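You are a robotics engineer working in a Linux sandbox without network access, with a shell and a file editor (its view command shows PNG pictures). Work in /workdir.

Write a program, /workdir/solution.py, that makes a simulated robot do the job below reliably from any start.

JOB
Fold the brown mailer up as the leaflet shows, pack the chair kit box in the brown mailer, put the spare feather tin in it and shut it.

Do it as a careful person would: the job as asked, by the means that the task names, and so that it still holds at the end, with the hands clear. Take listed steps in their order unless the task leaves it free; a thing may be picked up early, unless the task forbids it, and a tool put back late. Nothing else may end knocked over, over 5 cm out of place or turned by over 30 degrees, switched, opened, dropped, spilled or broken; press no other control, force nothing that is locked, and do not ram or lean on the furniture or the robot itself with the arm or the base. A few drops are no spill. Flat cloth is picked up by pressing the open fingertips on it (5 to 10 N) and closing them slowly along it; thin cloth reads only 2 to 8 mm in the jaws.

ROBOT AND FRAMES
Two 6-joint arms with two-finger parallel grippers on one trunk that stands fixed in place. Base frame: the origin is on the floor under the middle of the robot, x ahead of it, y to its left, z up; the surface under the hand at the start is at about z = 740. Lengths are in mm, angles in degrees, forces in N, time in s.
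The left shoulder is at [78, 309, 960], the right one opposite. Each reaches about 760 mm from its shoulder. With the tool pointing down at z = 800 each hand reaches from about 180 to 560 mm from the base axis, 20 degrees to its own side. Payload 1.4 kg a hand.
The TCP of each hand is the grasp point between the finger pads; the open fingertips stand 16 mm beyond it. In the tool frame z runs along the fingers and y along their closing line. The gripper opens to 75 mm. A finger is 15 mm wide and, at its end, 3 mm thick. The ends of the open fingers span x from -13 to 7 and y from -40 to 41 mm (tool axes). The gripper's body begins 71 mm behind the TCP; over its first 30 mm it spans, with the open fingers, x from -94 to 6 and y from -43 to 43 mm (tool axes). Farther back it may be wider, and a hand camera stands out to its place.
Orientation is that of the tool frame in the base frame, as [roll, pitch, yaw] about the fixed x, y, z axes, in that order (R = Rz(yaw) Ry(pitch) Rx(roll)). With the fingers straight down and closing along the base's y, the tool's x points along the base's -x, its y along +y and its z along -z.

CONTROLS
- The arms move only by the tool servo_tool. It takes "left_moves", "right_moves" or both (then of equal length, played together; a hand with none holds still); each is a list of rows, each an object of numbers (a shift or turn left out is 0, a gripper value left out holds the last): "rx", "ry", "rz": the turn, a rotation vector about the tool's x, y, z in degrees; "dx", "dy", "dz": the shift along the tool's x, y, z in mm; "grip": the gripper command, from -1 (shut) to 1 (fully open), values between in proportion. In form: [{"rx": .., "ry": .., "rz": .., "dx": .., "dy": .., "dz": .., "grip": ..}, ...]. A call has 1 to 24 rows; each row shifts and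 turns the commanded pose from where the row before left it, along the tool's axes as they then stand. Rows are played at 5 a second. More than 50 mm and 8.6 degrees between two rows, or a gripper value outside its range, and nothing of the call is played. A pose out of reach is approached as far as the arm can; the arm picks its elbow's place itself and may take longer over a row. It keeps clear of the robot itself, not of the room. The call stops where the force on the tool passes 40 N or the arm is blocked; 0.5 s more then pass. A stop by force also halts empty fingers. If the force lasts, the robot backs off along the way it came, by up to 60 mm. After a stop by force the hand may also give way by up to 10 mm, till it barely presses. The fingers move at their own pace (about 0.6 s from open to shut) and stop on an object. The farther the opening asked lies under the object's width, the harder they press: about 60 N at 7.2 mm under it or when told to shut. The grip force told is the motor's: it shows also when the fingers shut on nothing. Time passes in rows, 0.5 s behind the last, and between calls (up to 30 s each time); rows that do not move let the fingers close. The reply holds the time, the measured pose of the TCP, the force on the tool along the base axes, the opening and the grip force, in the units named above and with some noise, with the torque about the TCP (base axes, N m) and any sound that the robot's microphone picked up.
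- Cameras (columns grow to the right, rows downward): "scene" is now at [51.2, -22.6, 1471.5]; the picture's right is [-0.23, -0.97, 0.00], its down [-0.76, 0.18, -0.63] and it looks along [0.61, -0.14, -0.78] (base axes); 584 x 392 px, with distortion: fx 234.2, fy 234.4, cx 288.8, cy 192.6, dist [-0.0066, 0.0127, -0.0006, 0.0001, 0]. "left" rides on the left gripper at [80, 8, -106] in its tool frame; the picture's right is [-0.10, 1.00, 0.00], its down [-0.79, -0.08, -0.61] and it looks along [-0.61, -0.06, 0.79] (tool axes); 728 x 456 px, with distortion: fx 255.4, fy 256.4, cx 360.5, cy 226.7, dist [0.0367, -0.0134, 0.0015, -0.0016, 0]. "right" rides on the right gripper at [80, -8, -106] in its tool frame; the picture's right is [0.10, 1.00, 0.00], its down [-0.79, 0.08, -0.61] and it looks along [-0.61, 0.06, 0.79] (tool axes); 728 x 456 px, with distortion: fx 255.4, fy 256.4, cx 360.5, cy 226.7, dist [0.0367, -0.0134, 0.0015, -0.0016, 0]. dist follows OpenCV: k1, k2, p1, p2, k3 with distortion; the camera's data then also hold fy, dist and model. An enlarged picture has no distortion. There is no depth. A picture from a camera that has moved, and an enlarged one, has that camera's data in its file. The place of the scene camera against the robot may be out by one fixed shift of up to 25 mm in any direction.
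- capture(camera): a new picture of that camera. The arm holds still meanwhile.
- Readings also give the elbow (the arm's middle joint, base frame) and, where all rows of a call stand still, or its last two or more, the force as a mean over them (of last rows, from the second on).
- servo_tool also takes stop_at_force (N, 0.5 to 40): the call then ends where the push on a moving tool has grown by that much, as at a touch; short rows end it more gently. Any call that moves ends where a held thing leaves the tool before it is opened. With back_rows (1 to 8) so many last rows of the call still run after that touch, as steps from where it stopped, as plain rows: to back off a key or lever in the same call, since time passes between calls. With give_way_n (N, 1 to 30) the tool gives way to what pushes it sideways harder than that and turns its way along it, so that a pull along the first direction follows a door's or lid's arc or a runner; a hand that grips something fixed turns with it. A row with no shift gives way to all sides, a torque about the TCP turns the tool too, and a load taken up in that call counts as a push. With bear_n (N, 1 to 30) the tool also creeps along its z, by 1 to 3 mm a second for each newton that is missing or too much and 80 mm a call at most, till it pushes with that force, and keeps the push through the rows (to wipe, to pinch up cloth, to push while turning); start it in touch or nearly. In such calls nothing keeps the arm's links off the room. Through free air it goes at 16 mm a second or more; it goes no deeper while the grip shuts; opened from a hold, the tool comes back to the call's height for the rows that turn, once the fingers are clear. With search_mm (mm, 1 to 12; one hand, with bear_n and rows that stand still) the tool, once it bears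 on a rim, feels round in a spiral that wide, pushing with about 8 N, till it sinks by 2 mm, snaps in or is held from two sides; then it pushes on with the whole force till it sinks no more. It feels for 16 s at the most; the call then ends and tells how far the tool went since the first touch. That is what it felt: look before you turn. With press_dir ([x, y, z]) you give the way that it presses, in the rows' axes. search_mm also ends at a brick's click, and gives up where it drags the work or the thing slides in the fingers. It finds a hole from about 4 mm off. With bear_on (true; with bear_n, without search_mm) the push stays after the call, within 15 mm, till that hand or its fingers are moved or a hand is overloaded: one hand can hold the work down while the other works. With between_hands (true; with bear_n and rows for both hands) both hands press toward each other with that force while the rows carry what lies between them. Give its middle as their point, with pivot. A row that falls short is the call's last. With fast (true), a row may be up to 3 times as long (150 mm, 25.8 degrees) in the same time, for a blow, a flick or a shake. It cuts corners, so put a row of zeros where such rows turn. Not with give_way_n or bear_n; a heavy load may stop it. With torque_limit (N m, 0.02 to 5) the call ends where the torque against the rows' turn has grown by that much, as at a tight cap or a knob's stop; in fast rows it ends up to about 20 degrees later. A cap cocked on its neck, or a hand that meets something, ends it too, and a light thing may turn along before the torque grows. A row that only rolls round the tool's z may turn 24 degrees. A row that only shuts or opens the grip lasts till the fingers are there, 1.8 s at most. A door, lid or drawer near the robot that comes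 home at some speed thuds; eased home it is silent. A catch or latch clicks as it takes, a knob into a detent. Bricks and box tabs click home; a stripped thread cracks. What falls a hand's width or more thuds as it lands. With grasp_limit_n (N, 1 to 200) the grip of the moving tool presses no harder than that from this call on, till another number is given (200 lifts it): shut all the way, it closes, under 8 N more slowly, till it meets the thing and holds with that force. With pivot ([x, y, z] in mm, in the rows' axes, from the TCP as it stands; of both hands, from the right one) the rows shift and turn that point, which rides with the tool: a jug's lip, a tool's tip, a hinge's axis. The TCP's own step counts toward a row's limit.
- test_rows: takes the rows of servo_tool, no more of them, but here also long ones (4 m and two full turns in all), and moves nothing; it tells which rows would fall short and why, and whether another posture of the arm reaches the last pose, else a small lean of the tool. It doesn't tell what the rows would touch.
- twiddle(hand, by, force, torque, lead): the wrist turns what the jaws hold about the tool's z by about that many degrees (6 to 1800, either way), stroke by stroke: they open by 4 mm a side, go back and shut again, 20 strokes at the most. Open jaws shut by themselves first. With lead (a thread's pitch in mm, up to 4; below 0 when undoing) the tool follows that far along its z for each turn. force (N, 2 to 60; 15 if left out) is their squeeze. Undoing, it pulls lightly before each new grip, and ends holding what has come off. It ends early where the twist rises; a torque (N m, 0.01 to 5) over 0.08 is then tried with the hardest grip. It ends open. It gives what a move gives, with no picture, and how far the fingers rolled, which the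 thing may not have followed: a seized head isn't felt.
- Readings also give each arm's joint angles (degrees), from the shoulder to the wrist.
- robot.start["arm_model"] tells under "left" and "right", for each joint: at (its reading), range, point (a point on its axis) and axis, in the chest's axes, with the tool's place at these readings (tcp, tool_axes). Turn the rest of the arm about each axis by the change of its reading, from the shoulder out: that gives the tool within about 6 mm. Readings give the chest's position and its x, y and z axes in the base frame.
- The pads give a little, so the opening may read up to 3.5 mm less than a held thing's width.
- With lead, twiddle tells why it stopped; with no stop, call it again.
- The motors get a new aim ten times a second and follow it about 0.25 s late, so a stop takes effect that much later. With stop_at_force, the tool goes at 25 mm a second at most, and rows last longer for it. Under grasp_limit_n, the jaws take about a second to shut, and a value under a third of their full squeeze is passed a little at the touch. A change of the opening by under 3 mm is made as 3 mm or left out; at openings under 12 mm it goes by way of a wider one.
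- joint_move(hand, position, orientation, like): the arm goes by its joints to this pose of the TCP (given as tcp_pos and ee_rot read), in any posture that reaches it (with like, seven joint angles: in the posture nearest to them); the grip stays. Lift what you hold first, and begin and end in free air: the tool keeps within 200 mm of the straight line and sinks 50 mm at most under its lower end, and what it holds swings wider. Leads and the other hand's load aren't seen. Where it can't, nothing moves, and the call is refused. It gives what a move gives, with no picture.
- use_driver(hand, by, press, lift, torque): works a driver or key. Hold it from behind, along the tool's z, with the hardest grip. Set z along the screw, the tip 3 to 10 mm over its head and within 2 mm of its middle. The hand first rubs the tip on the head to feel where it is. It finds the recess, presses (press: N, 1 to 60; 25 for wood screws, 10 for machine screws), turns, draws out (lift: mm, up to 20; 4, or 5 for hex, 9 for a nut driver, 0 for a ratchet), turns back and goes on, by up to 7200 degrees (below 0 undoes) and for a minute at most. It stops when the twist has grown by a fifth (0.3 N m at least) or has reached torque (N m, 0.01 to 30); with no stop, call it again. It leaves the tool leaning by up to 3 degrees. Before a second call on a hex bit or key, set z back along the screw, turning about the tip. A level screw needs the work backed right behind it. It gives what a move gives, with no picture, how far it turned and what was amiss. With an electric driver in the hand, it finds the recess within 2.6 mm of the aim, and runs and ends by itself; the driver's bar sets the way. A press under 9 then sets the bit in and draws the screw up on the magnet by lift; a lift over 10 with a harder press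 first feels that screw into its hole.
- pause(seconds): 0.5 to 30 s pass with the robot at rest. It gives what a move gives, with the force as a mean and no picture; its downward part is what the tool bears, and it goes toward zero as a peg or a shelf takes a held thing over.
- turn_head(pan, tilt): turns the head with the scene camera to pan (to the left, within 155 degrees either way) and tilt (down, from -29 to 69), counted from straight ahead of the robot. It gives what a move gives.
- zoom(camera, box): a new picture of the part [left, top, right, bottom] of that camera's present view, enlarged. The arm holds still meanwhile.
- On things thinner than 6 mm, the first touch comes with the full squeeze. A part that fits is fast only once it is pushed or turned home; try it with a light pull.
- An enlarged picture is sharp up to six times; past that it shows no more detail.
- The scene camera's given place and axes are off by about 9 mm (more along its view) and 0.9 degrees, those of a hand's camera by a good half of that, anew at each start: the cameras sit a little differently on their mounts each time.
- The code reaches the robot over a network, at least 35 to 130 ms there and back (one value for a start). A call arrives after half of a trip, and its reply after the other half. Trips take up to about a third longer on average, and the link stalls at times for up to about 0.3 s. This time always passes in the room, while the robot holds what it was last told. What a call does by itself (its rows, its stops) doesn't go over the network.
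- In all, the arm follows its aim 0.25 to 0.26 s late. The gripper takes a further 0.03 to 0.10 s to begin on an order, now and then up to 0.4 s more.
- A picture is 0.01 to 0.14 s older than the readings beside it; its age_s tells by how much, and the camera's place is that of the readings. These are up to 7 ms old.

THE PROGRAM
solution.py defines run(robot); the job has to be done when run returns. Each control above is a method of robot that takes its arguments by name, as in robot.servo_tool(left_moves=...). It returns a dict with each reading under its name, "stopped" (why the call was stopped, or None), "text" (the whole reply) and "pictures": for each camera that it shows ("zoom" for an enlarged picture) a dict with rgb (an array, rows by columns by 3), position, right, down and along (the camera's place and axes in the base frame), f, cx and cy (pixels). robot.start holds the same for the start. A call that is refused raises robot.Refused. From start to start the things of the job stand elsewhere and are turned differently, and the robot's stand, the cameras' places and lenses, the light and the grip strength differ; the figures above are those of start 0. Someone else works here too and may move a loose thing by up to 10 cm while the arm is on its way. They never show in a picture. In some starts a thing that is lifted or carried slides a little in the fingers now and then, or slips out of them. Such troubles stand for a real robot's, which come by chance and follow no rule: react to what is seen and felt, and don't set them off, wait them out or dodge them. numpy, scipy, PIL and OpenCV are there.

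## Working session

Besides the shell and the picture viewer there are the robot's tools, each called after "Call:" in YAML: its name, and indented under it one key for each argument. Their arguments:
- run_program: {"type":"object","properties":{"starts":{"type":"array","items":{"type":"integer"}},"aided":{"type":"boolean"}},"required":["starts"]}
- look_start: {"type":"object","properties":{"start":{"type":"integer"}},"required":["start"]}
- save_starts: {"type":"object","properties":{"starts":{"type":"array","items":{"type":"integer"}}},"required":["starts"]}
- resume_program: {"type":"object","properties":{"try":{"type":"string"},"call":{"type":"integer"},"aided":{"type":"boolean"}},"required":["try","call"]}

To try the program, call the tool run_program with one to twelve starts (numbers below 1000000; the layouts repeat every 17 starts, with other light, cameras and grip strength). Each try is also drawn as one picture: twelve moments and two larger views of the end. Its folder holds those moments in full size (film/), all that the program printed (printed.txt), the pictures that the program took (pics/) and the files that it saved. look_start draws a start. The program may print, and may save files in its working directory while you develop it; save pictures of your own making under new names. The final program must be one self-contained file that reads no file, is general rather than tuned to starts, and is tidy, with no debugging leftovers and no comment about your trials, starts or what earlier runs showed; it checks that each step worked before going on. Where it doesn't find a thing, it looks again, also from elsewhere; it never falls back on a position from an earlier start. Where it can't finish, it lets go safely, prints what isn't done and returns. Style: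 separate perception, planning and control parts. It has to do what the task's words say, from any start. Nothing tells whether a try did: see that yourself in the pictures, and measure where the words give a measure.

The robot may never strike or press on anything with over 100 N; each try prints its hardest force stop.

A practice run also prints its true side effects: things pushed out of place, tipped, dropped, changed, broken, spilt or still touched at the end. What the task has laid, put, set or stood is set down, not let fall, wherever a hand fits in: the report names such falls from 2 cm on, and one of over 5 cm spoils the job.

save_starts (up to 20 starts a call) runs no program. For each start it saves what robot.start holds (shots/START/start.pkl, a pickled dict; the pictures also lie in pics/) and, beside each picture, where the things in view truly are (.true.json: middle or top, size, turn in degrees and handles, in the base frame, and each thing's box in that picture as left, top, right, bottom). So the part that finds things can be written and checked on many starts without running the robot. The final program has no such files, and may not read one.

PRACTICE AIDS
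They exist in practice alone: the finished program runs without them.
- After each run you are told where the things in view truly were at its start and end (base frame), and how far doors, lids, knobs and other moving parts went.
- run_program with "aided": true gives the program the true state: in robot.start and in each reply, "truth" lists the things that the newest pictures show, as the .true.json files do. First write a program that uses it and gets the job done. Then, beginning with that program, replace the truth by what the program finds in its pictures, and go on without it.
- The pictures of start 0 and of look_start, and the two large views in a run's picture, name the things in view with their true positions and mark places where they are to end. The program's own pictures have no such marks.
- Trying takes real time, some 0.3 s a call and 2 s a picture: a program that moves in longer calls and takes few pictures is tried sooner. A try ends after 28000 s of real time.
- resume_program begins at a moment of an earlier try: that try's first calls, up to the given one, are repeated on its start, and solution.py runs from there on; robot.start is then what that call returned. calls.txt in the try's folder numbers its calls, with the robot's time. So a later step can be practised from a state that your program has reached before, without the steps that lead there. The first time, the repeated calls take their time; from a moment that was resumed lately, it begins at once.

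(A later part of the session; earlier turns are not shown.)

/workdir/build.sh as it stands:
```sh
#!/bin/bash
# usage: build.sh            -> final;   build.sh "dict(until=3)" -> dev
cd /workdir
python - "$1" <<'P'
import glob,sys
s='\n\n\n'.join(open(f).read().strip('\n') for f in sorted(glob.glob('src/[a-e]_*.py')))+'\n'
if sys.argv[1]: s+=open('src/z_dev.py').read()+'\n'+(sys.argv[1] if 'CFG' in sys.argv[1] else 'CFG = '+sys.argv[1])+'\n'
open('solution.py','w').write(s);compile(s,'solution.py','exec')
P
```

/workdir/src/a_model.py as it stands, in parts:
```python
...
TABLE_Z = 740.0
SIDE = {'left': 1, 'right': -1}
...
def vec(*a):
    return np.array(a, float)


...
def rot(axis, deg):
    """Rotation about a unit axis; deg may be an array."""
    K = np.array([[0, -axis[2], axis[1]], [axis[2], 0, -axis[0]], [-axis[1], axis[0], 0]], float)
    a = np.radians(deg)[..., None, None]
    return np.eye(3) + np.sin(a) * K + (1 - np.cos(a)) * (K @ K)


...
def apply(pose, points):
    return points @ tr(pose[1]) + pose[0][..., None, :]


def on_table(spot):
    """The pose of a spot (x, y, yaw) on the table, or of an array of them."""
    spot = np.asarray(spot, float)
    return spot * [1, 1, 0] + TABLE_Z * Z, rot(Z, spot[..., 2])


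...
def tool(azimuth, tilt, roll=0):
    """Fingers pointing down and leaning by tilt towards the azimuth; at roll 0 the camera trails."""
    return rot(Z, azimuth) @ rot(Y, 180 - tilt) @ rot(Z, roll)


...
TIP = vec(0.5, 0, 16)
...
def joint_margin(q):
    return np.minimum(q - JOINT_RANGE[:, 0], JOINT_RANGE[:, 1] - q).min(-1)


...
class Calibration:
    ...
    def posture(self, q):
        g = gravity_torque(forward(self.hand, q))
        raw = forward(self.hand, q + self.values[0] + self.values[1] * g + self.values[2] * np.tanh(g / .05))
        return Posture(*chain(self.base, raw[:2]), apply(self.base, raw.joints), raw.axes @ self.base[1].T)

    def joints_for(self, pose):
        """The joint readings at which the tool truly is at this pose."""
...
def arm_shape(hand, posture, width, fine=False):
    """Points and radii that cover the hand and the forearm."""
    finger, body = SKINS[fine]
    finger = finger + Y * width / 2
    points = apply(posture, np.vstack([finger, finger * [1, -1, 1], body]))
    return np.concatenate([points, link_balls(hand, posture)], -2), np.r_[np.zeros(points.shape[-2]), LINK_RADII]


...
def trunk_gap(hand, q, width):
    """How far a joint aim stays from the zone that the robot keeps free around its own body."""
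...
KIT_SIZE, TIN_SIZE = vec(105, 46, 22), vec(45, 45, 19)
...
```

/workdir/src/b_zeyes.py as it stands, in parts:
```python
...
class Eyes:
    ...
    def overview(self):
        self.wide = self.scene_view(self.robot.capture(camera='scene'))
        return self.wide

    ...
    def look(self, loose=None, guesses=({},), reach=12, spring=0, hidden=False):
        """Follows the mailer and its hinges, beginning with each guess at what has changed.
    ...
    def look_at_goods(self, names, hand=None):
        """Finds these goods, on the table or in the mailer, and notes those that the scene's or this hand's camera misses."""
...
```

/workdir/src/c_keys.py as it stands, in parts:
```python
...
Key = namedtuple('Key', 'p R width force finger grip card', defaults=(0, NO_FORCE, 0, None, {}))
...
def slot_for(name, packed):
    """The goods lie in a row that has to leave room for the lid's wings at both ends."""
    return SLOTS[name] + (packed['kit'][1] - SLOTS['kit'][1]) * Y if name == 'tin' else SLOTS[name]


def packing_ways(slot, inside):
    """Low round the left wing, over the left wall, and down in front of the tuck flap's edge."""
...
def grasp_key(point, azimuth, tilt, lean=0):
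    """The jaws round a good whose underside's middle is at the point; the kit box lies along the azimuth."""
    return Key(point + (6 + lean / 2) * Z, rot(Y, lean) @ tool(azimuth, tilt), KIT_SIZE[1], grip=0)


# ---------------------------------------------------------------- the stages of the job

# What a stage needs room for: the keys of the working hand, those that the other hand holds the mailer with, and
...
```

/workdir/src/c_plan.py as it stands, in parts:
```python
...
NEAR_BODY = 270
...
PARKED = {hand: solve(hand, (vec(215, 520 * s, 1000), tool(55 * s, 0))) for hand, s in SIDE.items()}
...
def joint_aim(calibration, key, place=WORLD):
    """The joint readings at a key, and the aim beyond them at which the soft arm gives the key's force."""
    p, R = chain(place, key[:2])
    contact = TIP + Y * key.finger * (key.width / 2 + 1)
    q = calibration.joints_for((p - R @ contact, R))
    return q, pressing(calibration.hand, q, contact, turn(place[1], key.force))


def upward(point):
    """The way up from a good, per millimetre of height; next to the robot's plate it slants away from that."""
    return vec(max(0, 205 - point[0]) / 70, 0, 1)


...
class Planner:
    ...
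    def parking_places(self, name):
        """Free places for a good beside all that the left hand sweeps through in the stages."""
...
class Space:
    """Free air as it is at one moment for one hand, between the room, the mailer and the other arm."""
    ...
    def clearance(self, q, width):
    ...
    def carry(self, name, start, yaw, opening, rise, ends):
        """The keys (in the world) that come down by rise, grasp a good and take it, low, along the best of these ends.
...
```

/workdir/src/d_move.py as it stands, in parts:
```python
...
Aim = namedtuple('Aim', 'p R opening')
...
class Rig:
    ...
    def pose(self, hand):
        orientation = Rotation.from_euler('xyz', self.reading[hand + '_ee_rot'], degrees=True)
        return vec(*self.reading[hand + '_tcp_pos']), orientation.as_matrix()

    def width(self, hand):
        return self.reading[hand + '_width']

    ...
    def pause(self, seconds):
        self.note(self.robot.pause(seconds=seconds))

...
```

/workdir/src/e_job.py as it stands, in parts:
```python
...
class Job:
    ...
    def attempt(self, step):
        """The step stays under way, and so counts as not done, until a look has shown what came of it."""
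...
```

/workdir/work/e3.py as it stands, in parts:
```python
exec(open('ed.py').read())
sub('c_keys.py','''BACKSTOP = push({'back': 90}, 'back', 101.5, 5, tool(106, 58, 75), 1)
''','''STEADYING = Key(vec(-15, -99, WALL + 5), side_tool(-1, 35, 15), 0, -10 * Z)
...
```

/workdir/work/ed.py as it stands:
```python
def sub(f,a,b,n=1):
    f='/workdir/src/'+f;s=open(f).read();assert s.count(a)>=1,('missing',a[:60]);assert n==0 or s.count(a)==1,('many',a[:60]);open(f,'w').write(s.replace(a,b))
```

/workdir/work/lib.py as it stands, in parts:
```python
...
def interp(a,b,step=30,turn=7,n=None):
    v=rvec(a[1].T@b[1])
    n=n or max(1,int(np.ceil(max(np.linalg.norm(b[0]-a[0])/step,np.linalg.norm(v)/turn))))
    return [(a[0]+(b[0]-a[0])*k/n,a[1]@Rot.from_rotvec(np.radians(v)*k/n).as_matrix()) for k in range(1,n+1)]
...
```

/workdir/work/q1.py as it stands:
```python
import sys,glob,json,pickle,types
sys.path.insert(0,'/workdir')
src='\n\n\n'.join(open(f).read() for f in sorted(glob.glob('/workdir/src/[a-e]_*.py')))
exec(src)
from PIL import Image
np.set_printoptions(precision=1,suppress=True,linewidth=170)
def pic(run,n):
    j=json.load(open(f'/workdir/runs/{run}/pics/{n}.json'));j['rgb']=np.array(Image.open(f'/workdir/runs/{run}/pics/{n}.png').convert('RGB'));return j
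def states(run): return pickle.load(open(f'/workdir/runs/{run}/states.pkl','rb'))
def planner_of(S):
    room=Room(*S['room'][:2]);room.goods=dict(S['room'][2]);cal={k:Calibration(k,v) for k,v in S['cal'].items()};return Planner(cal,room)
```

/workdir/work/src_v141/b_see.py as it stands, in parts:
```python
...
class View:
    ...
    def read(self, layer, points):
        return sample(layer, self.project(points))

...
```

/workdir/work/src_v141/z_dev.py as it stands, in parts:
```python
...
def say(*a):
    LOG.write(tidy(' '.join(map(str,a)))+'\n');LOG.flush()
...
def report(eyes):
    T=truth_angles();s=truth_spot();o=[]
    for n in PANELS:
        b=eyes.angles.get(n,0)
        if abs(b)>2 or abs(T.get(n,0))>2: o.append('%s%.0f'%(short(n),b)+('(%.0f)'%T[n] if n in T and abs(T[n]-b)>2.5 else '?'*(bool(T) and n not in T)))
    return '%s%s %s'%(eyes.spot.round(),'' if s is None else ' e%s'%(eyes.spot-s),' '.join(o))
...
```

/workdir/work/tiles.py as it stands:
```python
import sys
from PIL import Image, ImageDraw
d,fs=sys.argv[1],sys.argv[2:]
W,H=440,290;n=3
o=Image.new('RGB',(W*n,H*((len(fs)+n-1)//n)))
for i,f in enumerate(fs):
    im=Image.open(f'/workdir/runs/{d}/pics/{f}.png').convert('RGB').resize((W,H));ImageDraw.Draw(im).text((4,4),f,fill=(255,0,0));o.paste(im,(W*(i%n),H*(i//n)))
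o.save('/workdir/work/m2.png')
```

Call:
resume_program:
  try: "144_start242"
  call: 342
  aided: true

```text
start 242: the program ran to its end; ended at 882 s after 34 calls; force stops 0; side effects: none; picture: runs/150_start242/film.png
truly, at the start (base frame, mm): brown mailer middle [349.0, -184.0, 741.0], turned -112.0 degrees; chair kit box middle [295.0, 55.0, 751.0], turned 150.0 degrees; brown mailer inside top [353.0, -185.0, 743.0], turned -112.0 degrees; spare feather tin middle [256.0, 201.0, 749.0], turned 142.0 degrees; brown mailer front wall middle [272.0, -153.0, 741.0], turned to 0.0 degrees (shut 90.0, open 0.0); brown mailer left front ear middle [318.0, -39.0, 741.0], turned to -0.0 degrees (shut 90.0, open 0.0); brown mailer right front ear middle [227.0, -267.0, 741.0], turned to -0.0 degrees (shut 90.0, open 0.0); brown mailer right outer wall middle [299.0, -310.0, 741.0], turned to -0.0 degrees (shut 90.0, open 0.0); brown mailer back wall middle [428.0, -215.0, 741.0], turned to -0.0 degrees (shut 90.0, open 0.0); brown mailer left outer wall middle [400.0, -57.0, 741.0], turned to -0.0 degrees (shut 90.0, open 0.0); brown mailer left wall top middle [413.0, -24.0, 741.0], turned to -0.0 degrees (shut 90.0, open 0.0); brown mailer right wall top middle [286.0, -343.0, 741.0], turned to -0.0 degrees (shut 90.0, open 0.0); brown mailer left inner wall middle [426.0, 8.0, 741.0], turned to -0.0 degrees (shut 90.0, open 0.0); brown mailer right back ear middle [381.0, -328.0, 741.0], turned to 0.0 degrees (shut 90.0, open 0.0); brown mailer left back ear middle [471.0, -100.0, 741.0], turned to 0.0 degrees (shut 90.0, open 0.0); brown mailer right inner wall middle [273.0, -376.0, 741.0], turned to -0.0 degrees (shut 90.0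, open 0.0)
truly, at the end (base frame, mm): brown mailer middle [377.0, -62.0, 741.0], turned -81.0 degrees; brown mailer right wall top middle [393.0, -160.0, 807.0], turned to 90.3 degrees (shut 90.0, open 0.0); brown mailer right outer wall middle [393.0, -164.0, 774.0], turned to 89.6 degrees (shut 90.0, open 0.0)
truly, parts that move: brown mailer front wall turns from 90 (shut) to 0 (open) degrees: 0 at the start, 0 to 90.7 on the way, 89.2 at the end; brown mailer left front ear turns from 90 (shut) to 0 (open) degrees: -0 at the start, -0 to 89.5 on the way, 89.5 at the end; brown mailer right front ear turns from 90 (shut) to 0 (open) degrees: -0 at the start, -0 to -0 on the way, -0 at the end; brown mailer right outer wall turns from 90 (shut) to 0 (open) degrees: -0 at the start, -0 to 90.4 on the way, 89.6 at the end; brown mailer back wall turns from 90 (shut) to 0 (open) degrees: -0 at the start, -0 to 91.2 on the way, 91.2 at the end; brown mailer left outer wall turns from 90 (shut) to 0 (open) degrees: -0 at the start, -0 to 89.6 on the way, 89.6 at the end; brown mailer left wall top turns from 90 (shut) to 0 (open) degrees: -0 at the start, -0 to 92.8 on the way, 91.5 at the end; brown mailer right wall top turns from 90 (shut) to 0 (open) degrees: -0 at the start, -0 to 90.3 on the way, 90.3 at the end
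15 [377. -67.  10.] e[-0.5 -1.1  0.4] fr90? ba89? li87? tu88? lfe90? lbe90? lo90? lt90? li90? lw101? rfe90? rbe90? ro90 rt90 ri90? rw101?
```

```bash
cd /workdir; R=$(ls -dt runs/*start242 | head -1); echo $R; cat $R/dev.txt | cut -c1-130 | tail -50; python work/tiles.py $(basename $R) $(ls $R/pics | grep zoom.png | sed 's/.png//' | tail -6 | tr '\n' ' ')
```

```text
runs/150_start242
 look 345 0.32:82 [366 -66 15] e[-0.5 -1.2 -0 ] fr90? ba89? li55? tu58? lfe90? lbe90? lo90? lt90? li90? lw101? rfe90? rbe90? ro90?
STEP 15 shut the lid call 345 t=803.0 real 2 {'kit': array([-3.5, -25.7, -90.8]), 'tin': array([-3.5, 53.3, -34.1])}
 look 346 0.31:79/0.31:80/-0.04:-14/-0.00:-39 [366 -66 15] e[-0.5 -1.2 0.3] fr90? ba89? li55? tu58? lfe90? lbe90? lo90? lt90? li90
 anchor 347 right [0.2 -0.1 0.1] None
  348 approach r 10 tip [-24 -116 104] lead [1 -0 -0] 0.2 F [-1 -1 -3] w 0.0
  349 lower_lid_again r 13 tip [-15 -98 69] lead [-19 -7 -23] 5.2 F [2 -2 10] w 0.0
 anchor 350 left [0.3 0.4 0.1] None
  351 approach l 19 tip [-49 122 116] lead [-1 1 0] 0.5 F [3 -0 -2] w 24.0
  352 take_flap l 3 tip [-67 69 109] lead [1 -3 1] 0.5 F [-0 4 2] w 24.0
  353 take_flap l 5 tip [-67 68 108] lead [1 -2 2] 0.6 F [0 2 -0] w 2.2
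  354 reopen_lid l 18 tip [43 64 175] lead [3 1 -9] 3.4 F [-2 0 11] w 2.5
  356 reopen_lid l 8 tip [-13 69 160] lead [0 -3 3] 1.1 F [4 -3 -6] w 2.2
  357 reopen_lid l 3 tip [-14 69 160] lead [1 -3 3] 1.4 F [1 0 0] w 20.2
  358 reopen_lid l 3 tip [6 122 158] lead [-1 1 4] 2.4 F [2 -2 -2] w 20.2
  359 park l 2 tip [3 123 222] lead [1 0 2] 0.4 F [3 -0 -4] w 20.2
  360 park l 20 tip [-0 623 246] lead [1 0 2] 0.4 F [-3 -4 -4] w 20.2
 look 363 0.29:71/-0.25:-65/0.32:78 [377 -65 10] e[0.5 -1.7 -0.3] fr90 ba89 li23 tu67 lfe90? lbe90? lo90 lt90(93) li90(87) lw101 r
  364 approach l 19 tip [4 2 201] lead [2 -2 -3] 0.1 F [4 -3 2] w 52.2
 >> 365 stopped in row 24 (left hand): the held thing left the tool; the commanded pose is now the measured one
  366 lower_lid r 4 tip [-16 -98 69] lead [-21 -9 -23] 5.7 F [1 0 9] w 0.0
  368 lower_lid l 46 tip [-50 11 59] lead [-33 41 -55] 12.3 F [-2 6 18] w 75.0
 MOVED 369 chair kit box [375 -84 754] [1 -2 0]
  370 lower_lid l 13 tip [-57 3 125] lead [-1 -3 6] 1.3 F [0 -1 -2] w 75.0
  371 lower_lid_again r 12 tip [-37 -139 128] lead [4 1 7] 1.8 F [1 1 -2] w 0.0
 anchor 372 left [0.1 2.1 -3.8] None
  373 park l 19 tip [-60 621 246] lead [0 2 2] 0.3 F [-1 -3 -4] w 75.0
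 anchor 374 right [-0.9 0.4 -2.1] None
  375 park r 10 tip [-232 -414 241] lead [-1 -1 2] 0.3 F [-0 -0 -2] w 0.0
 look 376 0.32:98/0.10:29/0.09:22/0.02:4/-0.11:-47 [377 -67 10] e[-0.5 -1.1 0.4] fr90? ba89? li87? tu88? lfe90? lbe90? lo90? lt90?
```

View /workdir/work/m2.png

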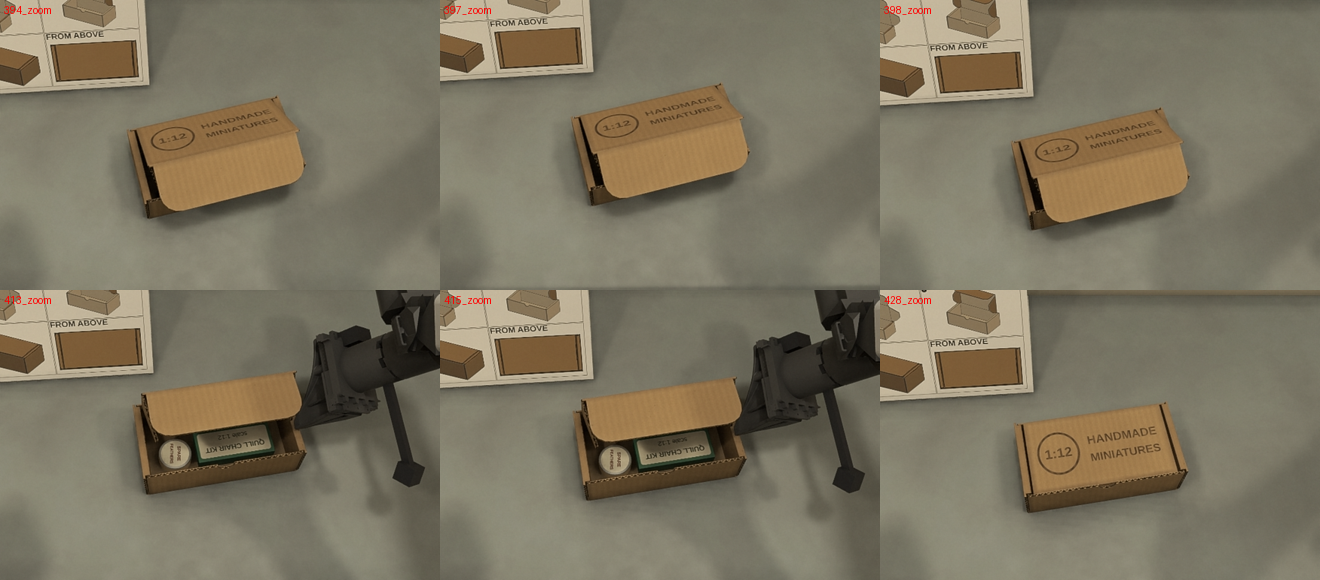

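```bash
cd /workdir; cp -r src work/src_v150; sed -n 325,350p runs/144_start236/calls.txt | cut -c1-170; echo; sed -n 240,263p runs/144_start240/calls.txt | cut -c1-170; cat runs/144_start236/printed.txt | head -5; cat runs/144_start240/printed.txt | head -5; cd work; cat > q_s.py <<'E'
exec(open('q1.py').read())
for r,idx in (('145_start236',(11,12,13)),('145_start240',(6,7,8))):
    for k,S in states(r).items():
        if S['index'] in idx: print(r,k,S['index'],S['spot'],S['room'][2],S['hold'] and S['hold'][0],S['packed'],S['reading']['time_s'])
E
python q_s.py
```

```text
325 753.5 s zoom
326 754.1 s zoom
327 758.9 s servo_tool
328 759.0 s capture
329 760.2 s servo_tool
330 760.3 s capture
331 762.9 s servo_tool
332 762.9 s zoom
333 767.1 s servo_tool
334 767.2 s zoom
335 768.6 s zoom
336 773.1 s servo_tool
337 773.2 s capture
338 774.4 s servo_tool
339 774.5 s capture
340 775.4 s servo_tool
341 775.5 s capture
342 781.7 s servo_tool
343 784.2 s servo_tool
344 784.3 s zoom
345 788.6 s servo_tool
346 788.6 s zoom
347 790.1 s zoom
348 794.8 s servo_tool
349 794.8 s capture
350 797.4 s servo_tool

240 565.2 s capture
241 566.2 s servo_tool
242 566.3 s capture
243 570.1 s servo_tool
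244 573.0 s servo_tool
245 574.4 s servo_tool
246 575.8 s servo_tool
247 577.6 s servo_tool
248 579.6 s servo_tool
249 579.7 s zoom
250 580.7 s zoom
251 587.4 s servo_tool
252 587.5 s capture
253 588.8 s servo_tool
254 588.9 s capture
255 591.5 s servo_tool
256 591.6 s zoom
257 598.9 s servo_tool
258 599.0 s zoom
259 603.6 s zoom
260 610.6 s servo_tool
261 610.7 s capture
262 612.0 s servo_tool
263 612.1 s capture
Trouble in the step "pack the tin": the tin is not where it was
Trouble in the step "pack the tin": the tin is not in the fingers
Trouble in the step "pack the tin": the tin is not where it was
Trouble in the step "pack the tin": the tin is not in the fingers
Trouble in the step "pack the tin": the tin is not where it was
Trouble in the step "fold the front wall up": the right hand was stopped: stopped in row 14 (right hand): the force on the tool passed its limit at 40 N (the readings are from after the stop); the commanded pose is now the measured one
Trouble in the step "fold the left back ear in": the tin is not where it was
Trouble in the step "fold the left back ear in": the tin is not in the fingers
Trouble in the step "fold the left back ear in": the tin is not where it was
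Trouble in the step "fold the left back ear in": the tin is not in the fingers
145_start236 303 11 [ 370.  -139.4    3.1] {'kit': array([311.3, 260.1, -71. ]), 'tin': array([198.8,  92.1,   0. ])} ('right', 'side', -6, 34, 0) {} 682.2
145_start236 327 12 [361.  -85.8  29.9] {'tin': array([198.8,  92.1,   0. ])} None {'kit': array([ -0.6, -22.8, -90.9])} 732.4
145_start236 338 12 [361.  -85.8  29.9] {'tin': array([198.8,  92.1,   0. ])} None {'kit': array([ -0.6, -22.8, -90.9])} 748.3
145_start236 355 13 [361.  -85.8  29.9] {} None {'kit': array([ -0.6, -22.8, -90.9]), 'tin': array([ -3.7,  54. , -29.9])} 781.5
145_start240 172 6 [ 367.6 -135.2   -3.3] {'kit': array([368.4, 238.5,  50. ]), 'tin': array([230.9, 107.5,   0. ])} ('left', 'front', 62, 26, 0) {} 390.9
145_start240 196 7 [ 367.  -130.6   -3.1] {'kit': array([368.4, 238.5,  50. ]), 'tin': array([230.9, 107.5,   0. ])} ('left', 'front', 62, 26, 0) {} 444.4
145_start240 215 8 [ 370.6 -137.6    3.8] {'kit': array([368.4, 238.5,  50. ]), 'tin': array([230.9, 107.5,   0. ])} ('right', 'side', -6, 34, 0) {} 499.9
```

```bash
cd /workdir; sed -n 100,138p src/b_zeyes.py; sed -n 225,316p src/c_plan.py
```

```text
    def in_mailer(self, spot):
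        return (spot - self.spot) @ rot(Z, self.spot[2])

    def look_at_goods(self, names, hand=None):
        """Finds these goods, on the table or in the mailer, and notes those that the scene's or this hand's camera misses."""
        room = self.room
        area = room.table + [0, 400], room.table + TABLE_SIZE
        view = self.hand_view(hand)[0] if hand else self.close_up(mesh(*zip(*area), [TABLE_Z]))
        self.unseen -= set(names)

        def misleading(name, points):
            """The leaflet, and for the tin also the kit box's label."""
            x, y, _ = np.moveaxis(apply(inverse(on_table(room.leaflet)), points), -1, 0)
            ruled_out = (x > 0) & (y > -220 - 0.3 * x)
            if name == 'tin' and 'kit' not in self.unseen:
                middle, yaw = self.good_place('kit')
                ruled_out |= box_gap(((points - middle) @ rot(Z, yaw))[..., :2], KIT_SIZE[:2] / 2) < -3
            return ruled_out
        for name in sorted(names):
            spot, fit = spot_good(view, name, area, ignore=partial(misleading, name))
            u, v, _ = self.in_mailer(spot)
            if fit < 0.5:
                self.unseen.add(name)
            elif is_locked(self.angles, 1) and abs(u) < 45 and abs(v) < 90:
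                self.packed[name] = self.in_mailer(spot_good(view, name, (spot[:2] - 5, spot[:2] + 5), CARD)[0])
                del room.goods[name]
            else:
                room.goods[name] = spot

    def good_place(self, name):
        """The middle of a good's underside and the good's turn, in the world."""
        if name in self.packed:
            return apply(on_table(self.spot), vec(*self.packed[name][:2], CARD))[0], self.spot[2] + self.packed[name][2]
        return on_table(self.room.goods[name])[0], self.room.goods[name][2]

    def good_near(self, view, name, point, reach):
        """The spot of a good whose underside should be at that point, or None. The kit box's ends have to fit, too."""
        spot, fit = spot_good(view, name, (point[:2] - reach, point[:2] + reach), point[2] - TABLE_Z)
        return spot if fit > (0.6 if name == 'kit' else 0.3) else None
            gaps = np.minimum(gaps, self.room.good_gap(name, points))
        some = (radii > 0) | (np.arange(len(radii)) % 4 == 0)
        other = np.minimum(self.other_hand.query(points[:, some], distance_upper_bound=110)[0],
                           (norm(points[:, some, None] - self.other_balls[0]) - self.other_balls[1]).min(-1))
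        return np.min([(gaps - radii).min(-1) - self.doubt, (other - radii[some]).min(-1) - 18,
                       trunk_gap(self.hand, q, width) + 4], 0)

    def route(self, start, goal, width, random, need=16):
        """Joint angles to pass, in straight lines, from start to goal."""
        ends = np.array([start, goal])
        at_ends = self.clearance(ends, width)

        def free(a, b):
            samples = random.permutation(np.linspace(a, b, int(np.abs(a - b).max() / 2.5) + 3)[1:-1])
            for q in np.split(samples, [4, 14]):
                needs = np.minimum((at_ends - 2 + 0.3 * np.abs(q[:, None] - ends).max(-1)).min(-1), need)
                if len(q) and (self.clearance(q, width) < needs).any():
                    return False
            return True
        if free(start, goal):
            return [goal]
        p, R = forward(self.hand, ends)[:2]
        vias = [q for lift in (60 * Z, -70 * R[:, :, 2], 140 * Z) for q in solve(self.hand, (p + lift, R))]
        vias += [start + (goal - start) * random.random() + random.normal(size=6) * (5 + i / 14) for i in range(600)]
        reached = [], []
        for via in vias:
            via = np.clip(via, JOINT_RANGE[:, 0] + 3, JOINT_RANGE[:, 1] - 3)
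            if self.clearance(via[None], width)[0] < need:
                continue
            links = [free(end, via) for end in ends]
            if all(links):
                return [via, goal]
            for side in np.flatnonzero(links):
                reached[side].append(via)
                for partner in sorted(reached[1 - side], key=lambda q: norm(q - via))[:5]:
                    if free(via, partner):
                        return ([partner, via] if side else [via, partner]) + [goal]
        raise Trouble(f'no free way was found for the {self.hand} hand')

    def lookouts(self, mount, spot, random):
        """Some joint angles from which the hand's camera looks back at a spot, against the scene camera's view."""
        n = 4000
        R = rot(Z, random.uniform(-180, 180, n)) @ rot(Y, 180 - random.uniform(0, 45, n)) @ rot(Z, random.uniform(-180, 180, n))
        along = turn(R, mount[1] @ (0, -sind(22), cosd(22)))
        target = on_table(spot)[0] + random.uniform([-70, -60, 0], [20, 60, 0], (n, 3))
        p = target - along * random.uniform(220, 320, (n, 1)) - R @ mount[0]
        q = self.calibration.joints_for((p, R))
        slant = np.where((joint_margin(q) > 8) & (p[:, 2] > TABLE_Z + 75) & (along[:, 2] < -0.5), along[:, 0], 0)
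        q = q[np.argsort(slant)[:min(150, (slant < -0.3).sum())]]
        chosen = []
        for candidate in q[self.clearance(q, 75) > 22]:
            if all(np.abs(candidate - other).max() > 35 for other in chosen):
                chosen.append(candidate)
        return chosen[:4]

    def carry(self, name, start, yaw, opening, rise, ends):
        """The keys (in the world) that come down by rise, grasp a good and take it, low, along the best of these ends.

        An end is a list of points for the good and its azimuth at them, or None where any will do.
        Near the robot's body the hand may lean away from it.
        """
        options, turns = [], range(0, 360, 180 if name == 'kit' else 30)
        slants = list(product((15, 0, 28), (0, 7) if start[0] < NEAR_BODY + 50 else (0,)))
        if upward(start)[0] > 0:
            slants += [(0, 14), *product((-15, -28), (0, 7, 14))]
        for points, final in ends:
            low = np.linspace(start + 30 * upward(start), points[0], 8)
            low[1:-1, 0] = np.maximum(low[1:-1, 0], NEAR_BODY + np.interp(low[1:-1, 1], [100, 200], [-55, 35]))
            way, shares = [start, *low, *points[1:]], np.r_[0, np.linspace(0, 1, 8), np.ones(len(points) - 1)]
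            for (tilt, lean), turned in product(slants, turns):
                azimuth = turned + (yaw if name == 'kit' else final or 0)
                for spin in (0, 40, -40) if final is None else wrap(final - azimuth) + np.array([0, 360, -360]):
                    keys = [grasp_key(point, azimuth + spin * t, tilt, lean * (1 - t)) for point, t in zip(way, shares)]
                    cost = abs(spin) / 60 + norm(np.diff(way, axis=0)).sum() / 150 + (tilt > 20) * 2 + lean / 2
                    options.append(([shifted(keys[0], rise)] + keys, cost))
        poses = [np.array([[key[i] for key in keys] for keys, cost in options]) for i in (0, 1)]
        q = self.calibration.joints_for((poses[0] - poses[1] @ TIP, poses[1]))
        costs = np.array([cost for keys, cost in options]) + norm(np.maximum(16 - joint_margin(q), 0))
        costs[trunk_gap('left', q[:, 1], opening) <= 3] = np.inf
        best = np.inf, None
        for i in np.argsort(costs)[:120]:
            if costs[i] >= best[0]:
                break
            if min(*joint_margin(q[i]), *trunk_gap('left', q[i, :2], opening), *trunk_gap('left', q[i], RELEASE)) > 3:
                gaps = np.r_[self.clearance(q[i, :2], opening), self.clearance(q[i, 2:], RELEASE)]
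                on_floor = poses[0][i, :, 2] < TABLE_Z + 20
                gaps = np.r_[gaps + 10 * on_floor, self.clearance((q[i, 2:-2] + q[i, 3:-1]) / 2, RELEASE)]
                if gaps.min() > 2:
                    best = min(best, (costs[i] + norm(np.maximum(16 - gaps, 0)), i))
        if best[1] is None:
            raise NoWay(f'no way was found to carry the {name}')
        return options[best[1]][0]
```

```bash
cd /workdir; cat > work/t_seek.py <<'E'
def test(job):
    job.rig.pause(0.5)
    for h in SIDE: job.rig.aims[h]=Aim(*job.rig.pose(h),job.rig.width(h))
    job.rig.adrift.update(SIDE);e=job.eyes;e.overview();job.hands.hold=None
    e.look(spring=20);e.look_at_goods(list(e.room.goods));say('unseen',e.unseen,e.room.goods,e.packed)
    for _ in range(5):
        todo=job.todo();job.attempt(todo[0]);say('unseen',e.unseen,e.room.goods,e.packed)
    print(report(e))
CFG=dict(test=test)
run0=run
def run(robot):
    CFG.update(dict(resume=('145_start236',327),until=13) if robot.start['time_s']>700 else dict(resume=('145_start240',215),until=9))
    run0(robot)
E
./build.sh "$(cat work/t_seek.py)"
```

```text
(no output)
```

Call:
resume_program:
  try: "144_start236"
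  call: 335
  aided: true

```text
start 236: the program ran to its end; ended at 965 s after 76 calls; force stops 0; side effects: none; picture: runs/151_start236/film.png
truly, at the start (base frame, mm): brown mailer middle [264.0, -251.0, 741.0], turned -67.0 degrees; chair kit box middle [335.0, 213.0, 751.0], turned 108.0 degrees; brown mailer inside top [268.0, -250.0, 743.0], turned -67.0 degrees; spare feather tin middle [201.0, 95.0, 749.0], turned -12.0 degrees; brown mailer back wall middle [341.0, -218.0, 741.0], turned to -0.0 degrees (shut 90.0, open 0.0); brown mailer left inner wall middle [182.0, -61.0, 741.0], turned to -0.0 degrees (shut 90.0, open 0.0); brown mailer left back ear middle [291.0, -106.0, 741.0], turned to 0.0 degrees (shut 90.0, open 0.0); brown mailer left lid wing middle [370.0, -79.0, 741.0], turned to 0.0 degrees (shut 90.0, open 0.0); brown mailer left wall top middle [196.0, -93.0, 741.0], turned to -0.0 degrees (shut 90.0, open 0.0); brown mailer right back ear middle [389.0, -331.0, 741.0], turned to 0.0 degrees (shut 90.0, open 0.0); brown mailer lid middle [417.0, -185.0, 741.0], turned to -0.0 degrees (shut 90.0, open 0.0); brown mailer front wall middle [187.0, -284.0, 741.0], turned to 0.0 degrees (shut 90.0, open 0.0); brown mailer left outer wall middle [210.0, -126.0, 741.0], turned to -0.0 degrees (shut 90.0, open 0.0); brown mailer right outer wall middle [318.0, -376.0, 741.0], turned to -0.0 degrees (shut 90.0, open 0.0); brown mailer right lid wing middle [463.0, -291.0, 741.0], turned to 0.0 degrees (shut 90.0, open 0.0); brown mailer right wall top middle [333.0, -409.0, 741.0], turned to -0.0 degrees (shut 90.0, open 0.0)
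truly, at the end (base frame, mm): brown mailer middle [361.0, -86.0, 741.0], turned -60.0 degrees; chair kit box middle [373.0, -106.0, 754.0], turned 119.0 degrees; brown mailer inside top [365.0, -84.0, 743.0], turned -60.0 degrees; spare feather tin middle [149.0, 97.0, 749.0], turned -9.0 degrees; brown mailer right wall top middle [411.0, -173.0, 806.0], turned to 92.0 degrees (shut 90.0, open 0.0)
truly, parts that move: brown mailer back wall turns from 90 (shut) to 0 (open) degrees: -0 at the start, -0.1 to 160.6 on the way, 89.1 at the end; brown mailer left inner wall turns from 90 (shut) to 0 (open) degrees: -0 at the start, -0 to 109.5 on the way, 89.4 at the end; brown mailer left back ear turns from 90 (shut) to 0 (open) degrees: 0 at the start, -71.5 to 145.9 on the way, 89.4 at the end; brown mailer left lid wing turns from 90 (shut) to 0 (open) degrees: 0 at the start, 0 to 7.1 on the way, 1.2 at the end; brown mailer left wall top turns from 90 (shut) to 0 (open) degrees: -0 at the start, -0.1 to 99.3 on the way, 90 at the end; brown mailer right back ear turns from 90 (shut) to 0 (open) degrees: 0 at the start, -71.5 to 151.8 on the way, 89.4 at the end; brown mailer lid turns from 90 (shut) to 0 (open) degrees: -0 at the start, -46.7 to 8 on the way, -24.4 at the end; brown mailer front wall turns from 90 (shut) to 0 (open) degrees: 0 at the start, 0 to 136 on the way, 89.5 at the end
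12 Trouble in the step "pack the tin": no way was found to carry the tin
12 Trouble in the step "pack the tin": no way was found to carry the tin
12 Trouble in the step "pack the tin": no way was found to carry the tin
12 Trouble in the step "pack the tin": no way was found to carry the tin
12 Trouble in the step "pack the tin": no way was found to carry the tin
[359. -87.  30.] e[ 1.  -1.9 -0.8] fr90? ba89? li-23? tu68? lfe90? lbe90? lo90? lt90? li90? rfe90 rbe90? ro90? rt90 ri90?
```

```bash
cd /workdir; R=$(ls -dt runs/*start236 | head -1); echo $R; cat $R/dev.txt | cut -c1-150 | tail -60
```

```text
runs/151_start236
 look 356 0.50:198 [359 -87 30] e[1 -1.9 -0.8] fr90 ba89 li-23 tu68(73) lfe90? lbe90 lo90 lt90 li90 rfe90? rbe90? ro90? rt90 ri90?
 anchor 357 left [-0.1 -0.2 0.1] None
  358 park l 24 tip [172 593 248] lead [0 1 1] 0.4 F [-3 -2 -1] w 74.8
 look 359 0.49:202 [359 -87 30] e[1 -1.9 -0.8] fr90? ba89? li-23? tu68? lfe90? lbe90? lo90? lt90? li90? rfe90 rbe90? ro90? rt90 ri90?
 good 360 tin [316 -51 0] 0.16 e[173.3 -145.3 0 ]
unseen {'tin'} {'tin': array([140.3, 93.1, 0 ])} {'kit': array([-0.6, -22.8, -90.9])}
STEP 12 pack the tin call 360 t=849.8 real 723 {'kit': array([-0.6, -22.8, -90.9])}
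  362 seek l 26 tip [-50 201 119] lead [-1 1 -2] 0.4 F [-0 4 0] w 74.8
 good 363 tin [140 94 0] 0.65 e[-2.2 -0.8 0 ]
 set_aside 363 tin
  365 park l 26 tip [172 594 247] lead [0 1 2] 0.2 F [3 1 1] w 74.8
 look 366 0.49:201 [359 -87 30] e[1 -1.9 -0.8] fr90? ba89? li-23? tu68? lfe90? lbe90? lo90? lt90? li90? rfe90 rbe90? ro90? rt90 ri90?
 good 367 tin [316 -51 0] 0.15 e[173.3 -145.3 0 ]
  368 seek l 23 tip [-69 261 121] lead [0 1 -1] 0.5 F [1 3 1] w 74.8
 good 369 tin [144 94 0] 0.76 e[1.3 -0.3 0 ]
TROUBLE 369 no way was found to carry the tin ['g', 'set_aside', 'transfer', 'transfer', 'pick_up', 'carry']
 >> 370 left hand out of reach, approached as far as the arm can: row 9 (row 9: joint 4 at its end (1 is at the shoulder); short by 6.0 mm and 0.0 deg
  370 back_off l 10 tip [-50 246 167] lead [0 -0 0] 0.0 F [-3 5 -1] w 74.8
 look 371 0.49:137 [359 -87 30] e[1 -1.9 -0.8] fr90 ba89 li-23 tu68(73) lfe90 lbe90 lo90 lt90 li90 rfe90? rbe90? ro90? rt90 ri90?
 anchor 372 left [-0.4 -0.4 0.1] None
  373 park l 23 tip [171 594 247] lead [1 0 2] 0.5 F [4 1 1] w 74.8
 look 374 0.49:201 [359 -87 30] e[1 -1.9 -0.8] fr90? ba89? li-23? tu68? lfe90? lbe90? lo90? lt90? li90? rfe90 rbe90? ro90? rt90 ri90?
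 good 375 tin [317 -51 0] 0.14 e[174.8 -145.8 0 ]
unseen {'tin'} {'tin': array([143.8, 94.1, 0 ])} {'kit': array([-0.6, -22.8, -90.9])}
STEP 12 pack the tin call 375 t=888.2 real 757 {'kit': array([-0.6, -22.8, -90.9])}
  376 seek l 23 tip [-50 215 156] lead [-1 1 -0] 0.4 F [-1 1 0] w 74.8
 good 377 tin [147 96 0] 0.62 e[4.8 1.2 0 ]
 set_aside 377 tin
  378 park l 23 tip [173 594 246] lead [-1 0 3] 0.6 F [-3 -2 -2] w 74.8
 look 379 0.49:196 [359 -87 30] e[1 -1.9 -0.8] fr90? ba89? li-23? tu68? lfe90? lbe90? lo90? lt90? li90? rfe90 rbe90? ro90? rt90 ri90?
 good 380 tin [316 -51 0] 0.15 e[173.3 -145.3 0 ]
  381 seek l 23 tip [24 263 113] lead [-1 0 -0] 0.5 F [1 -0 -0] w 74.8
 good 382 tin [141 93 0] 0.78 e[-1.7 -1.8 0 ]
TROUBLE 382 no way was found to carry the tin ['g', 'set_aside', 'transfer', 'transfer', 'pick_up', 'carry']
 >> 383 left hand out of reach, approached as far as the arm can: row 8 (row 8: joint 4 at its end (1 is at the shoulder); short by 6.0 mm and 0.0 deg
  383 back_off l 10 tip [41 257 144] lead [0 0 -0] 0.0 F [-2 1 0] w 74.8
 look 384 0.50:197 [359 -87 30] e[1 -1.9 -0.8] fr90 ba89 li-23 tu68(73) lfe90 lbe90 lo90 lt90 li90 rfe90? rbe90? ro90? rt90 ri90?
 anchor 385 left [-0.1 -0.2 -0.1] None
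  386 park l 23 tip [173 594 248] lead [-0 1 1] 0.6 F [4 2 1] w 74.8
 look 387 0.49:200 [359 -87 30] e[1 -1.9 -0.8] fr90? ba89? li-23? tu68? lfe90? lbe90? lo90? lt90? li90? rfe90 rbe90? ro90? rt90 ri90?
 good 388 tin [316 -51 0] 0.14 e[173.3 -145.3 0 ]
unseen {'tin'} {'tin': array([140.8, 92.6, 0 ])} {'kit': array([-0.6, -22.8, -90.9])}
STEP 12 pack the tin call 388 t=924.0 real 791 {'kit': array([-0.6, -22.8, -90.9])}
  389 seek l 24 tip [-3 271 118] lead [-2 -1 -1] 0.4 F [1 -1 2] w 74.8
 good 390 tin [141 92 0] 0.80 e[-1.7 -2.3 0 ]
 set_aside 390 tin
  391 park l 24 tip [174 593 247] lead [-1 1 2] 0.4 F [2 0 1] w 74.8
 look 392 0.49:200 [359 -87 30] e[1 -1.9 -0.8] fr90? ba89? li-23? tu68? lfe90? lbe90? lo90? lt90? li90? rfe90 rbe90? ro90? rt90 ri90?
 good 393 tin [316 -51 0] 0.16 e[173.3 -145.3 0 ]
  395 seek l 27 tip [-44 214 155] lead [-2 1 -0] 0.4 F [2 -5 -0] w 74.8
 good 396 tin [141 94 0] 0.91 e[-1.7 -0.3 0 ]
TROUBLE 396 no way was found to carry the tin ['g', 'set_aside', 'transfer', 'transfer', 'pick_up', 'carry']
 >> 397 left hand out of reach, approached as far as the arm can: row 8 (row 8: joint 4 at its end (1 is at the shoulder); short by 9.0 mm and 0.0 deg
  397 back_off l 10 tip [-33 207 187] lead [-0 0 -0] 0.0 F [-1 2 -1] w 74.8
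 look 398 0.49:134 [359 -87 30] e[1 -1.9 -0.8] fr90 ba89 li-23 tu68(73) lfe90 lbe90 lo90 lt90 li90 rfe90? rbe90? ro90? rt90 ri90?
 anchor 399 left [-0.1 -0.1 -0.4] None
  401 park l 27 tip [171 594 248] lead [1 1 0] 0.6 F [5 1 1] w 74.8
 look 402 0.49:197 [359 -87 30] e[1 -1.9 -0.8] fr90? ba89? li-23? tu68? lfe90? lbe90? lo90? lt90? li90? rfe90 rbe90? ro90? rt90 ri90?
 good 403 tin [195 411 0] 0.17 e[52.3 316.7 0 ]
unseen {'tin'} {'tin': array([140.8, 94.1, 0 ])} {'kit': array([-0.6, -22.8, -90.9])}
```

```bash
cd /workdir/work; sed -n 205,226p ../src/c_plan.py; grep -n "SKINS" -B22 -A3 ../src/a_model.py | sed -n 1,45p; cat > q_deep.py <<'E'
exec(open('q1.py').read())
S=states('145_start236')[327];P=planner_of(S);c=P.calibrations['left']
for x,y in ((141,94),(125,94),(155,94),(141,200),(141,20),(141,300)):
  res=[]
  for az,tilt,roll in product(range(90,271,10),range(25,60,5),(180,160,200,140,220,0)):
    R=tool(az,tilt,roll)
    if abs(R[2,1])>0.3: continue
    p=vec(x,y,TABLE_Z+10)
    q=c.joints_for((p-R@TIP,R))
    pts,r=arm_shape('left',c.posture(q),62,True)
    m=joint_margin(q),trunk_gap('left',q,62),(pts[:,2]-r).min()-TABLE_Z
    res.append((min(m),az,tilt,roll,*m))
  print(x,y,*[np.round(a) for a in sorted(res,reverse=True)[:3]])
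E
python q_deep.py
```

```text
class Space:
    """Free air as it is at one moment for one hand, between the room, the mailer and the other arm."""

    def __init__(self, planner, hand, spot, angles, other_arm, goods):
        self.hand, self.calibration, self.room, self.goods = hand, planner.calibrations[hand], planner.room, goods
        self.doubt = 0 if self.calibration.fitted else 35
        self.to_mailer, self.card, rim = inverse(on_table(spot)), stacked(panel_poses(angles)), card_points(angles)
        self.extent = rim.min(0) - 70, rim.max(0) + 70
        points, radii = other_arm
        self.other_hand, self.other_balls = cKDTree(points[radii == 0]), (points[radii > 0], radii[radii > 0])

    def clearance(self, q, width):
        points, radii = arm_shape(self.hand, self.calibration.posture(q), width, True)
        local = apply(self.to_mailer, points)
        gaps = np.minimum(self.room.gap(points) - 10, local[..., 2])
        near = ((local > self.extent[0]) & (local < self.extent[1])).all(-1)
        gaps[near] = np.minimum(gaps[near], card_gap(self.card, local[near]))
        for name in self.goods:
            gaps = np.minimum(gaps, self.room.good_gap(name, points))
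        some = (radii > 0) | (np.arange(len(radii)) % 4 == 0)
241-        return q
242-
243-    def camera(self, q, mount):
244-        """The hand camera's pose, given its nominal pose in the tool frame."""
245-        return chain(self.posture(q)[:2], (mount[0] + self.values[3, :3], from_rvec(self.values[3, 3:]) @ mount[1]))
246-
247-
248-def skin(corners, step):
249-    """Points spread over the convex hull of the corners."""
250-    corners, points = np.array(corners, float), []
251-    for a, b, c in corners[ConvexHull(corners).simplices]:
252-        n = int(max(norm(b - a), norm(c - a), norm(c - b)) / step) + 1
253-        i, j = np.mgrid[:n + 1, :n + 1]
254-        points.append(a + np.outer(i[i + j <= n] / n, b - a) + np.outer(j[i + j <= n] / n, c - a))
255-    points = np.vstack([corners] + points)
256-    return np.vstack([corners, points[np.unique(np.round(points / step), axis=0, return_index=True)[1]]])
257-
258-
259-# Cross sections of a finger: z, the x of its back, its thickness.
260-FINGER_SECTIONS = [(16, -5, 2.5), (-11, -26, 7), (-32, -46, 15), (-43, -66, 19), (-49, -93, 22), (-65, -93, 25)]
261-FINGER_CORNERS = np.array([[(x, y, z) for x in (back, 6) for y in (0, thick)] for z, back, thick in FINGER_SECTIONS], float)
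262-BODY_CORNERS = np.array([(x, y, z) for x in (-94, 6) for y in (-43, 43) for z in (-65, -101)], float)
263:SKINS = {True: (np.vstack([skin(FINGER_CORNERS[i:i + 2].reshape(-1, 3), step) for i, step in enumerate((6, 8, 12, 14, 14))]),
264-                skin(BODY_CORNERS, 14)),
265-         False: (FINGER_CORNERS[[0, 1, 2, 4, 5]].reshape(-1, 3), skin(BODY_CORNERS, 45))}
266-LINK_RADII = np.r_[[9] * 5, 21, [35] * 3, [39] * 3, [36] * 3, [38] * 8]
267-ARM_BALLS = 17
268-
269-
270-def link_balls(hand, posture):
271-    """Centres of the balls that stand for the camera, the wrist and the forearm."""
272-    def line(a, b, n):
273-        return np.moveaxis(np.linspace(a, b, n), 0, -2)
274-    elbow, wrist, hub = (posture.joints[..., i, :] for i in (2, 3, 4))
275-    pitch, motor, z = posture.axes[..., 3, :], posture.axes[..., 4, :] * SIDE[hand], posture.R[..., 2]
276-    camera = apply(posture, np.linspace([0, 0, -121], [86, 8 * SIDE[hand], -121], 6))
277-    return np.concatenate([camera, line(hub + 35 * motor, hub + 80 * motor, 3), line(wrist - 18 * pitch, wrist + 18 * pitch, 3),
278-                           line(hub - 10 * z, hub + 60 * z, 3), line(wrist, elbow, 8)], -2)
279-
280-
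281-def arm_shape(hand, posture, width, fine=False):
282-    """Points and radii that cover the hand and the forearm."""
283:    finger, body = SKINS[fine]
284-    finger = finger + Y * width / 2
285-    points = apply(posture, np.vstack([finger, finger * [1, -1, 1], body]))
141 94 [ -0. 180.  40. 180.  39.   0.  -0.] [ -1. 190.  40. 180.  45.  -1.  -0.] [ -1. 170.  40. 180.  34.  -1.  -0.]
125 94 [ -7. 180.  40. 180.  42.  -7.  -0.] [-10. 180.  45. 180.  37.  -2. -10.] [-11. 170.  45. 180.  31. -11. -10.]
155 94 [  7. 180.  35. 180.  41.   9.   7.] [  6. 180.  30. 180.  46.   6.   7.] [  2. 180.  25. 180.  44.   2.   8.]
141 200 [ -0. 170.  40. 180.  40.   1.  -0.] [ -0. 180.  40. 180.  40.   2.  -0.] [ -0. 190.  40. 180.  36.   1.  -0.]
141 20 [ -2. 180.  40. 180.  34.  -2.  -0.] [ -3. 190.  40. 180.  42.  -3.  -0.] [ -3. 170.  40. 180.  27.  -3.  -0.]
141 300 [ -0. 180.  40. 180.  35.   3.  -0.] [ -0. 190.  40. 180.  35.   1.  -0.] [ -0. 170.  40. 180.  35.   3.  -0.]
```

```bash
cd /workdir/work; grep -n "TIN_SIZE =\|KIT_SIZE =\|SIZES =" ../src/*.py; cat > e4.py <<'E'
exec(open('ed.py').read())
sub('c_keys.py','''    """The jaws round a good whose underside's middle is at the point; the kit box lies along the azimuth."""
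    return Key(point + (6 + lean / 2) * Z, rot(Y, lean) @ tool(azimuth, tilt), KIT_SIZE[1], grip=0)''','''    """The jaws round a good whose underside's middle is at the point; the kit box lies along the azimuth.

    Tilted far back, the fingers have to stay higher and stop short, or their backs would touch the table.
    """
    short = max(0, -28 - tilt) * rot(Z, azimuth) @ (0.3, 0, 0.45)
    return Key(point + short + (6 + lean / 2) * Z, rot(Y, lean) @ tool(azimuth, tilt), KIT_SIZE[1], grip=0)''')
sub('c_plan.py','slants += [(0, 14), *product((-15, -28), (0, 7, 14))]','slants += [(0, 14), *product((-15, -28), (0, 7, 14)), (-35, 0), (-41, 0)]')
sub('c_plan.py','+ (tilt > 20) * 2 + lean / 2','+ (tilt > 20 or tilt < -30) * 2 + lean / 2')
E
python e4.py; cat > q_deep2.py <<'E'
exec(open('q1.py').read())
import time
S=states('145_start236')[327];P=planner_of(S);c=P.calibrations['left']
other=arm_shape('right',P.calibrations['right'].posture(PARKED['right']),75,True)
for x,y in ((136,94),(141,94),(146,94),(155,94),(170,94),(190,131),(145,200),(148,20),(150,300)):
    P.room.goods={'tin':vec(x,y,0)};sp=Space(P,'left',S['spot'],S['angles'],other,[]);pt=vec(x,y,TABLE_Z);out=[];t=time.time()
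    for ends in ([(apply(on_table(S['spot']),w),S['spot'][2]-90) for w in packing_ways(slot_for('tin',S['packed']),False)],[([p+30*Z,p-2*Z],None) for p in P.parking_places('tin')]):
        try:
            k=sp.carry('tin',pt,0,75,70*upward(pt),ends);out.append((k[1].R[:,2].round(2)*100,k[-1].p))
        except NoWay: out.append(None)
    print(x,y,out,round(time.time()-t,1))
E
python q_deep2.py
```

```text
../src/a_model.py:352:KIT_SIZE, TIN_SIZE = vec(105, 46, 22), vec(45, 45, 19)
../src/b_see.py:209:SIZES = {'kit': KIT_SIZE, 'tin': TIN_SIZE}
136 94 [None, None] 14.0
141 94 [None, None] 9.6
146 94 [None, None] 10.5
155 94 [None, None] 11.2
170 94 [None, (array([-26.,   0., -97.]), array([297.5, 260. , 744. ]))] 11.3
190 131 [None, (array([   0.,    0., -100.]), array([297.5, 260. , 744. ]))] 11.4
145 200 [None, None] 11.7
148 20 [None, None] 11.0
150 300 [None, None] 11.2
```

```bash
cd /workdir/work; cat > q_deep3.py <<'E'
exec(open('q1.py').read())
S=states('145_start236')[327];P=planner_of(S);c=P.calibrations['left']
other=arm_shape('right',P.calibrations['right'].posture(PARKED['right']),75,True)
for x,y in ((141,94),(155,94)):
    P.room.goods={'tin':vec(x,y,0)};sp=Space(P,'left',S['spot'],S['angles'],other,[]);start=vec(x,y,TABLE_Z)
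    p=P.parking_places('tin')[0];points=[p+30*Z,p-2*Z]
    low = np.linspace(start + 30 * upward(start), points[0], 8)
    low[1:-1, 0] = np.maximum(low[1:-1, 0], NEAR_BODY + np.interp(low[1:-1, 1], [100, 200], [-55, 35]))
    way=[start+70*upward(start),start,*low,points[1]]
    for tilt in (-35,-41):
        keys=[grasp_key(w,0,tilt) for w in way];q=np.array([joint_aim(c,k)[0] for k in keys])
        print(x,tilt,p);print(' j',joint_margin(q));print(' t',trunk_gap('left',q,75));print(' c',sp.clearance(q,75))
E
python q_deep3.py
```

```text
141 -35 [317.5 260.  740. ]
 j [21.1 43.3 33.6 24.6 22.  19.2 16.  14.8 15.3 13.2 17.3]
 t [ 35.5  -1.8   8.1  62.7  84.3 106.  127.7 138.  138.3 151.2 153. ]
 c [-18.9 -19.9 -32.4  -1.4 -14.3 -35.4 -56.  -66.3 -67.7 -79.8 -95.7]
141 -41 [317.5 260.  740. ]
 j [15.  36.9 27.5 17.6 14.8 11.7  8.2  6.9  7.5  5.1  8.7]
 t [ 37.3   3.4   5.7  64.1  85.8 107.5 129.3 139.7 140.  152.9 158.3]
 c [  -9.8  -30.1  -32.4  -11.7  -32.8  -53.5  -73.8  -83.9  -85.2  -97.1 -113.1]
155 -35 [317.5 260.  740. ]
 j [21.1 40.9 32.4 24.6 22.  19.2 16.  14.8 15.3 13.2 17.3]
 t [ 35.5  11.5  11.8  62.7  84.3 106.  127.7 138.  138.3 151.2 153. ]
 c [-18.9 -32.6 -33.5  -1.4 -14.3 -35.4 -56.  -66.3 -67.7 -79.8 -95.7]
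155 -41 [317.5 260.  740. ]
 j [15.  34.4 26.1 17.6 14.8 11.7  8.2  6.9  7.5  5.1  8.7]
 t [ 37.3  15.4  11.1  64.1  85.8 107.5 129.3 139.7 140.  152.9 158.3]
 c [  -9.8  -30.   -36.1  -11.7  -32.8  -53.5  -73.8  -83.9  -85.2  -97.1 -113.1]
```

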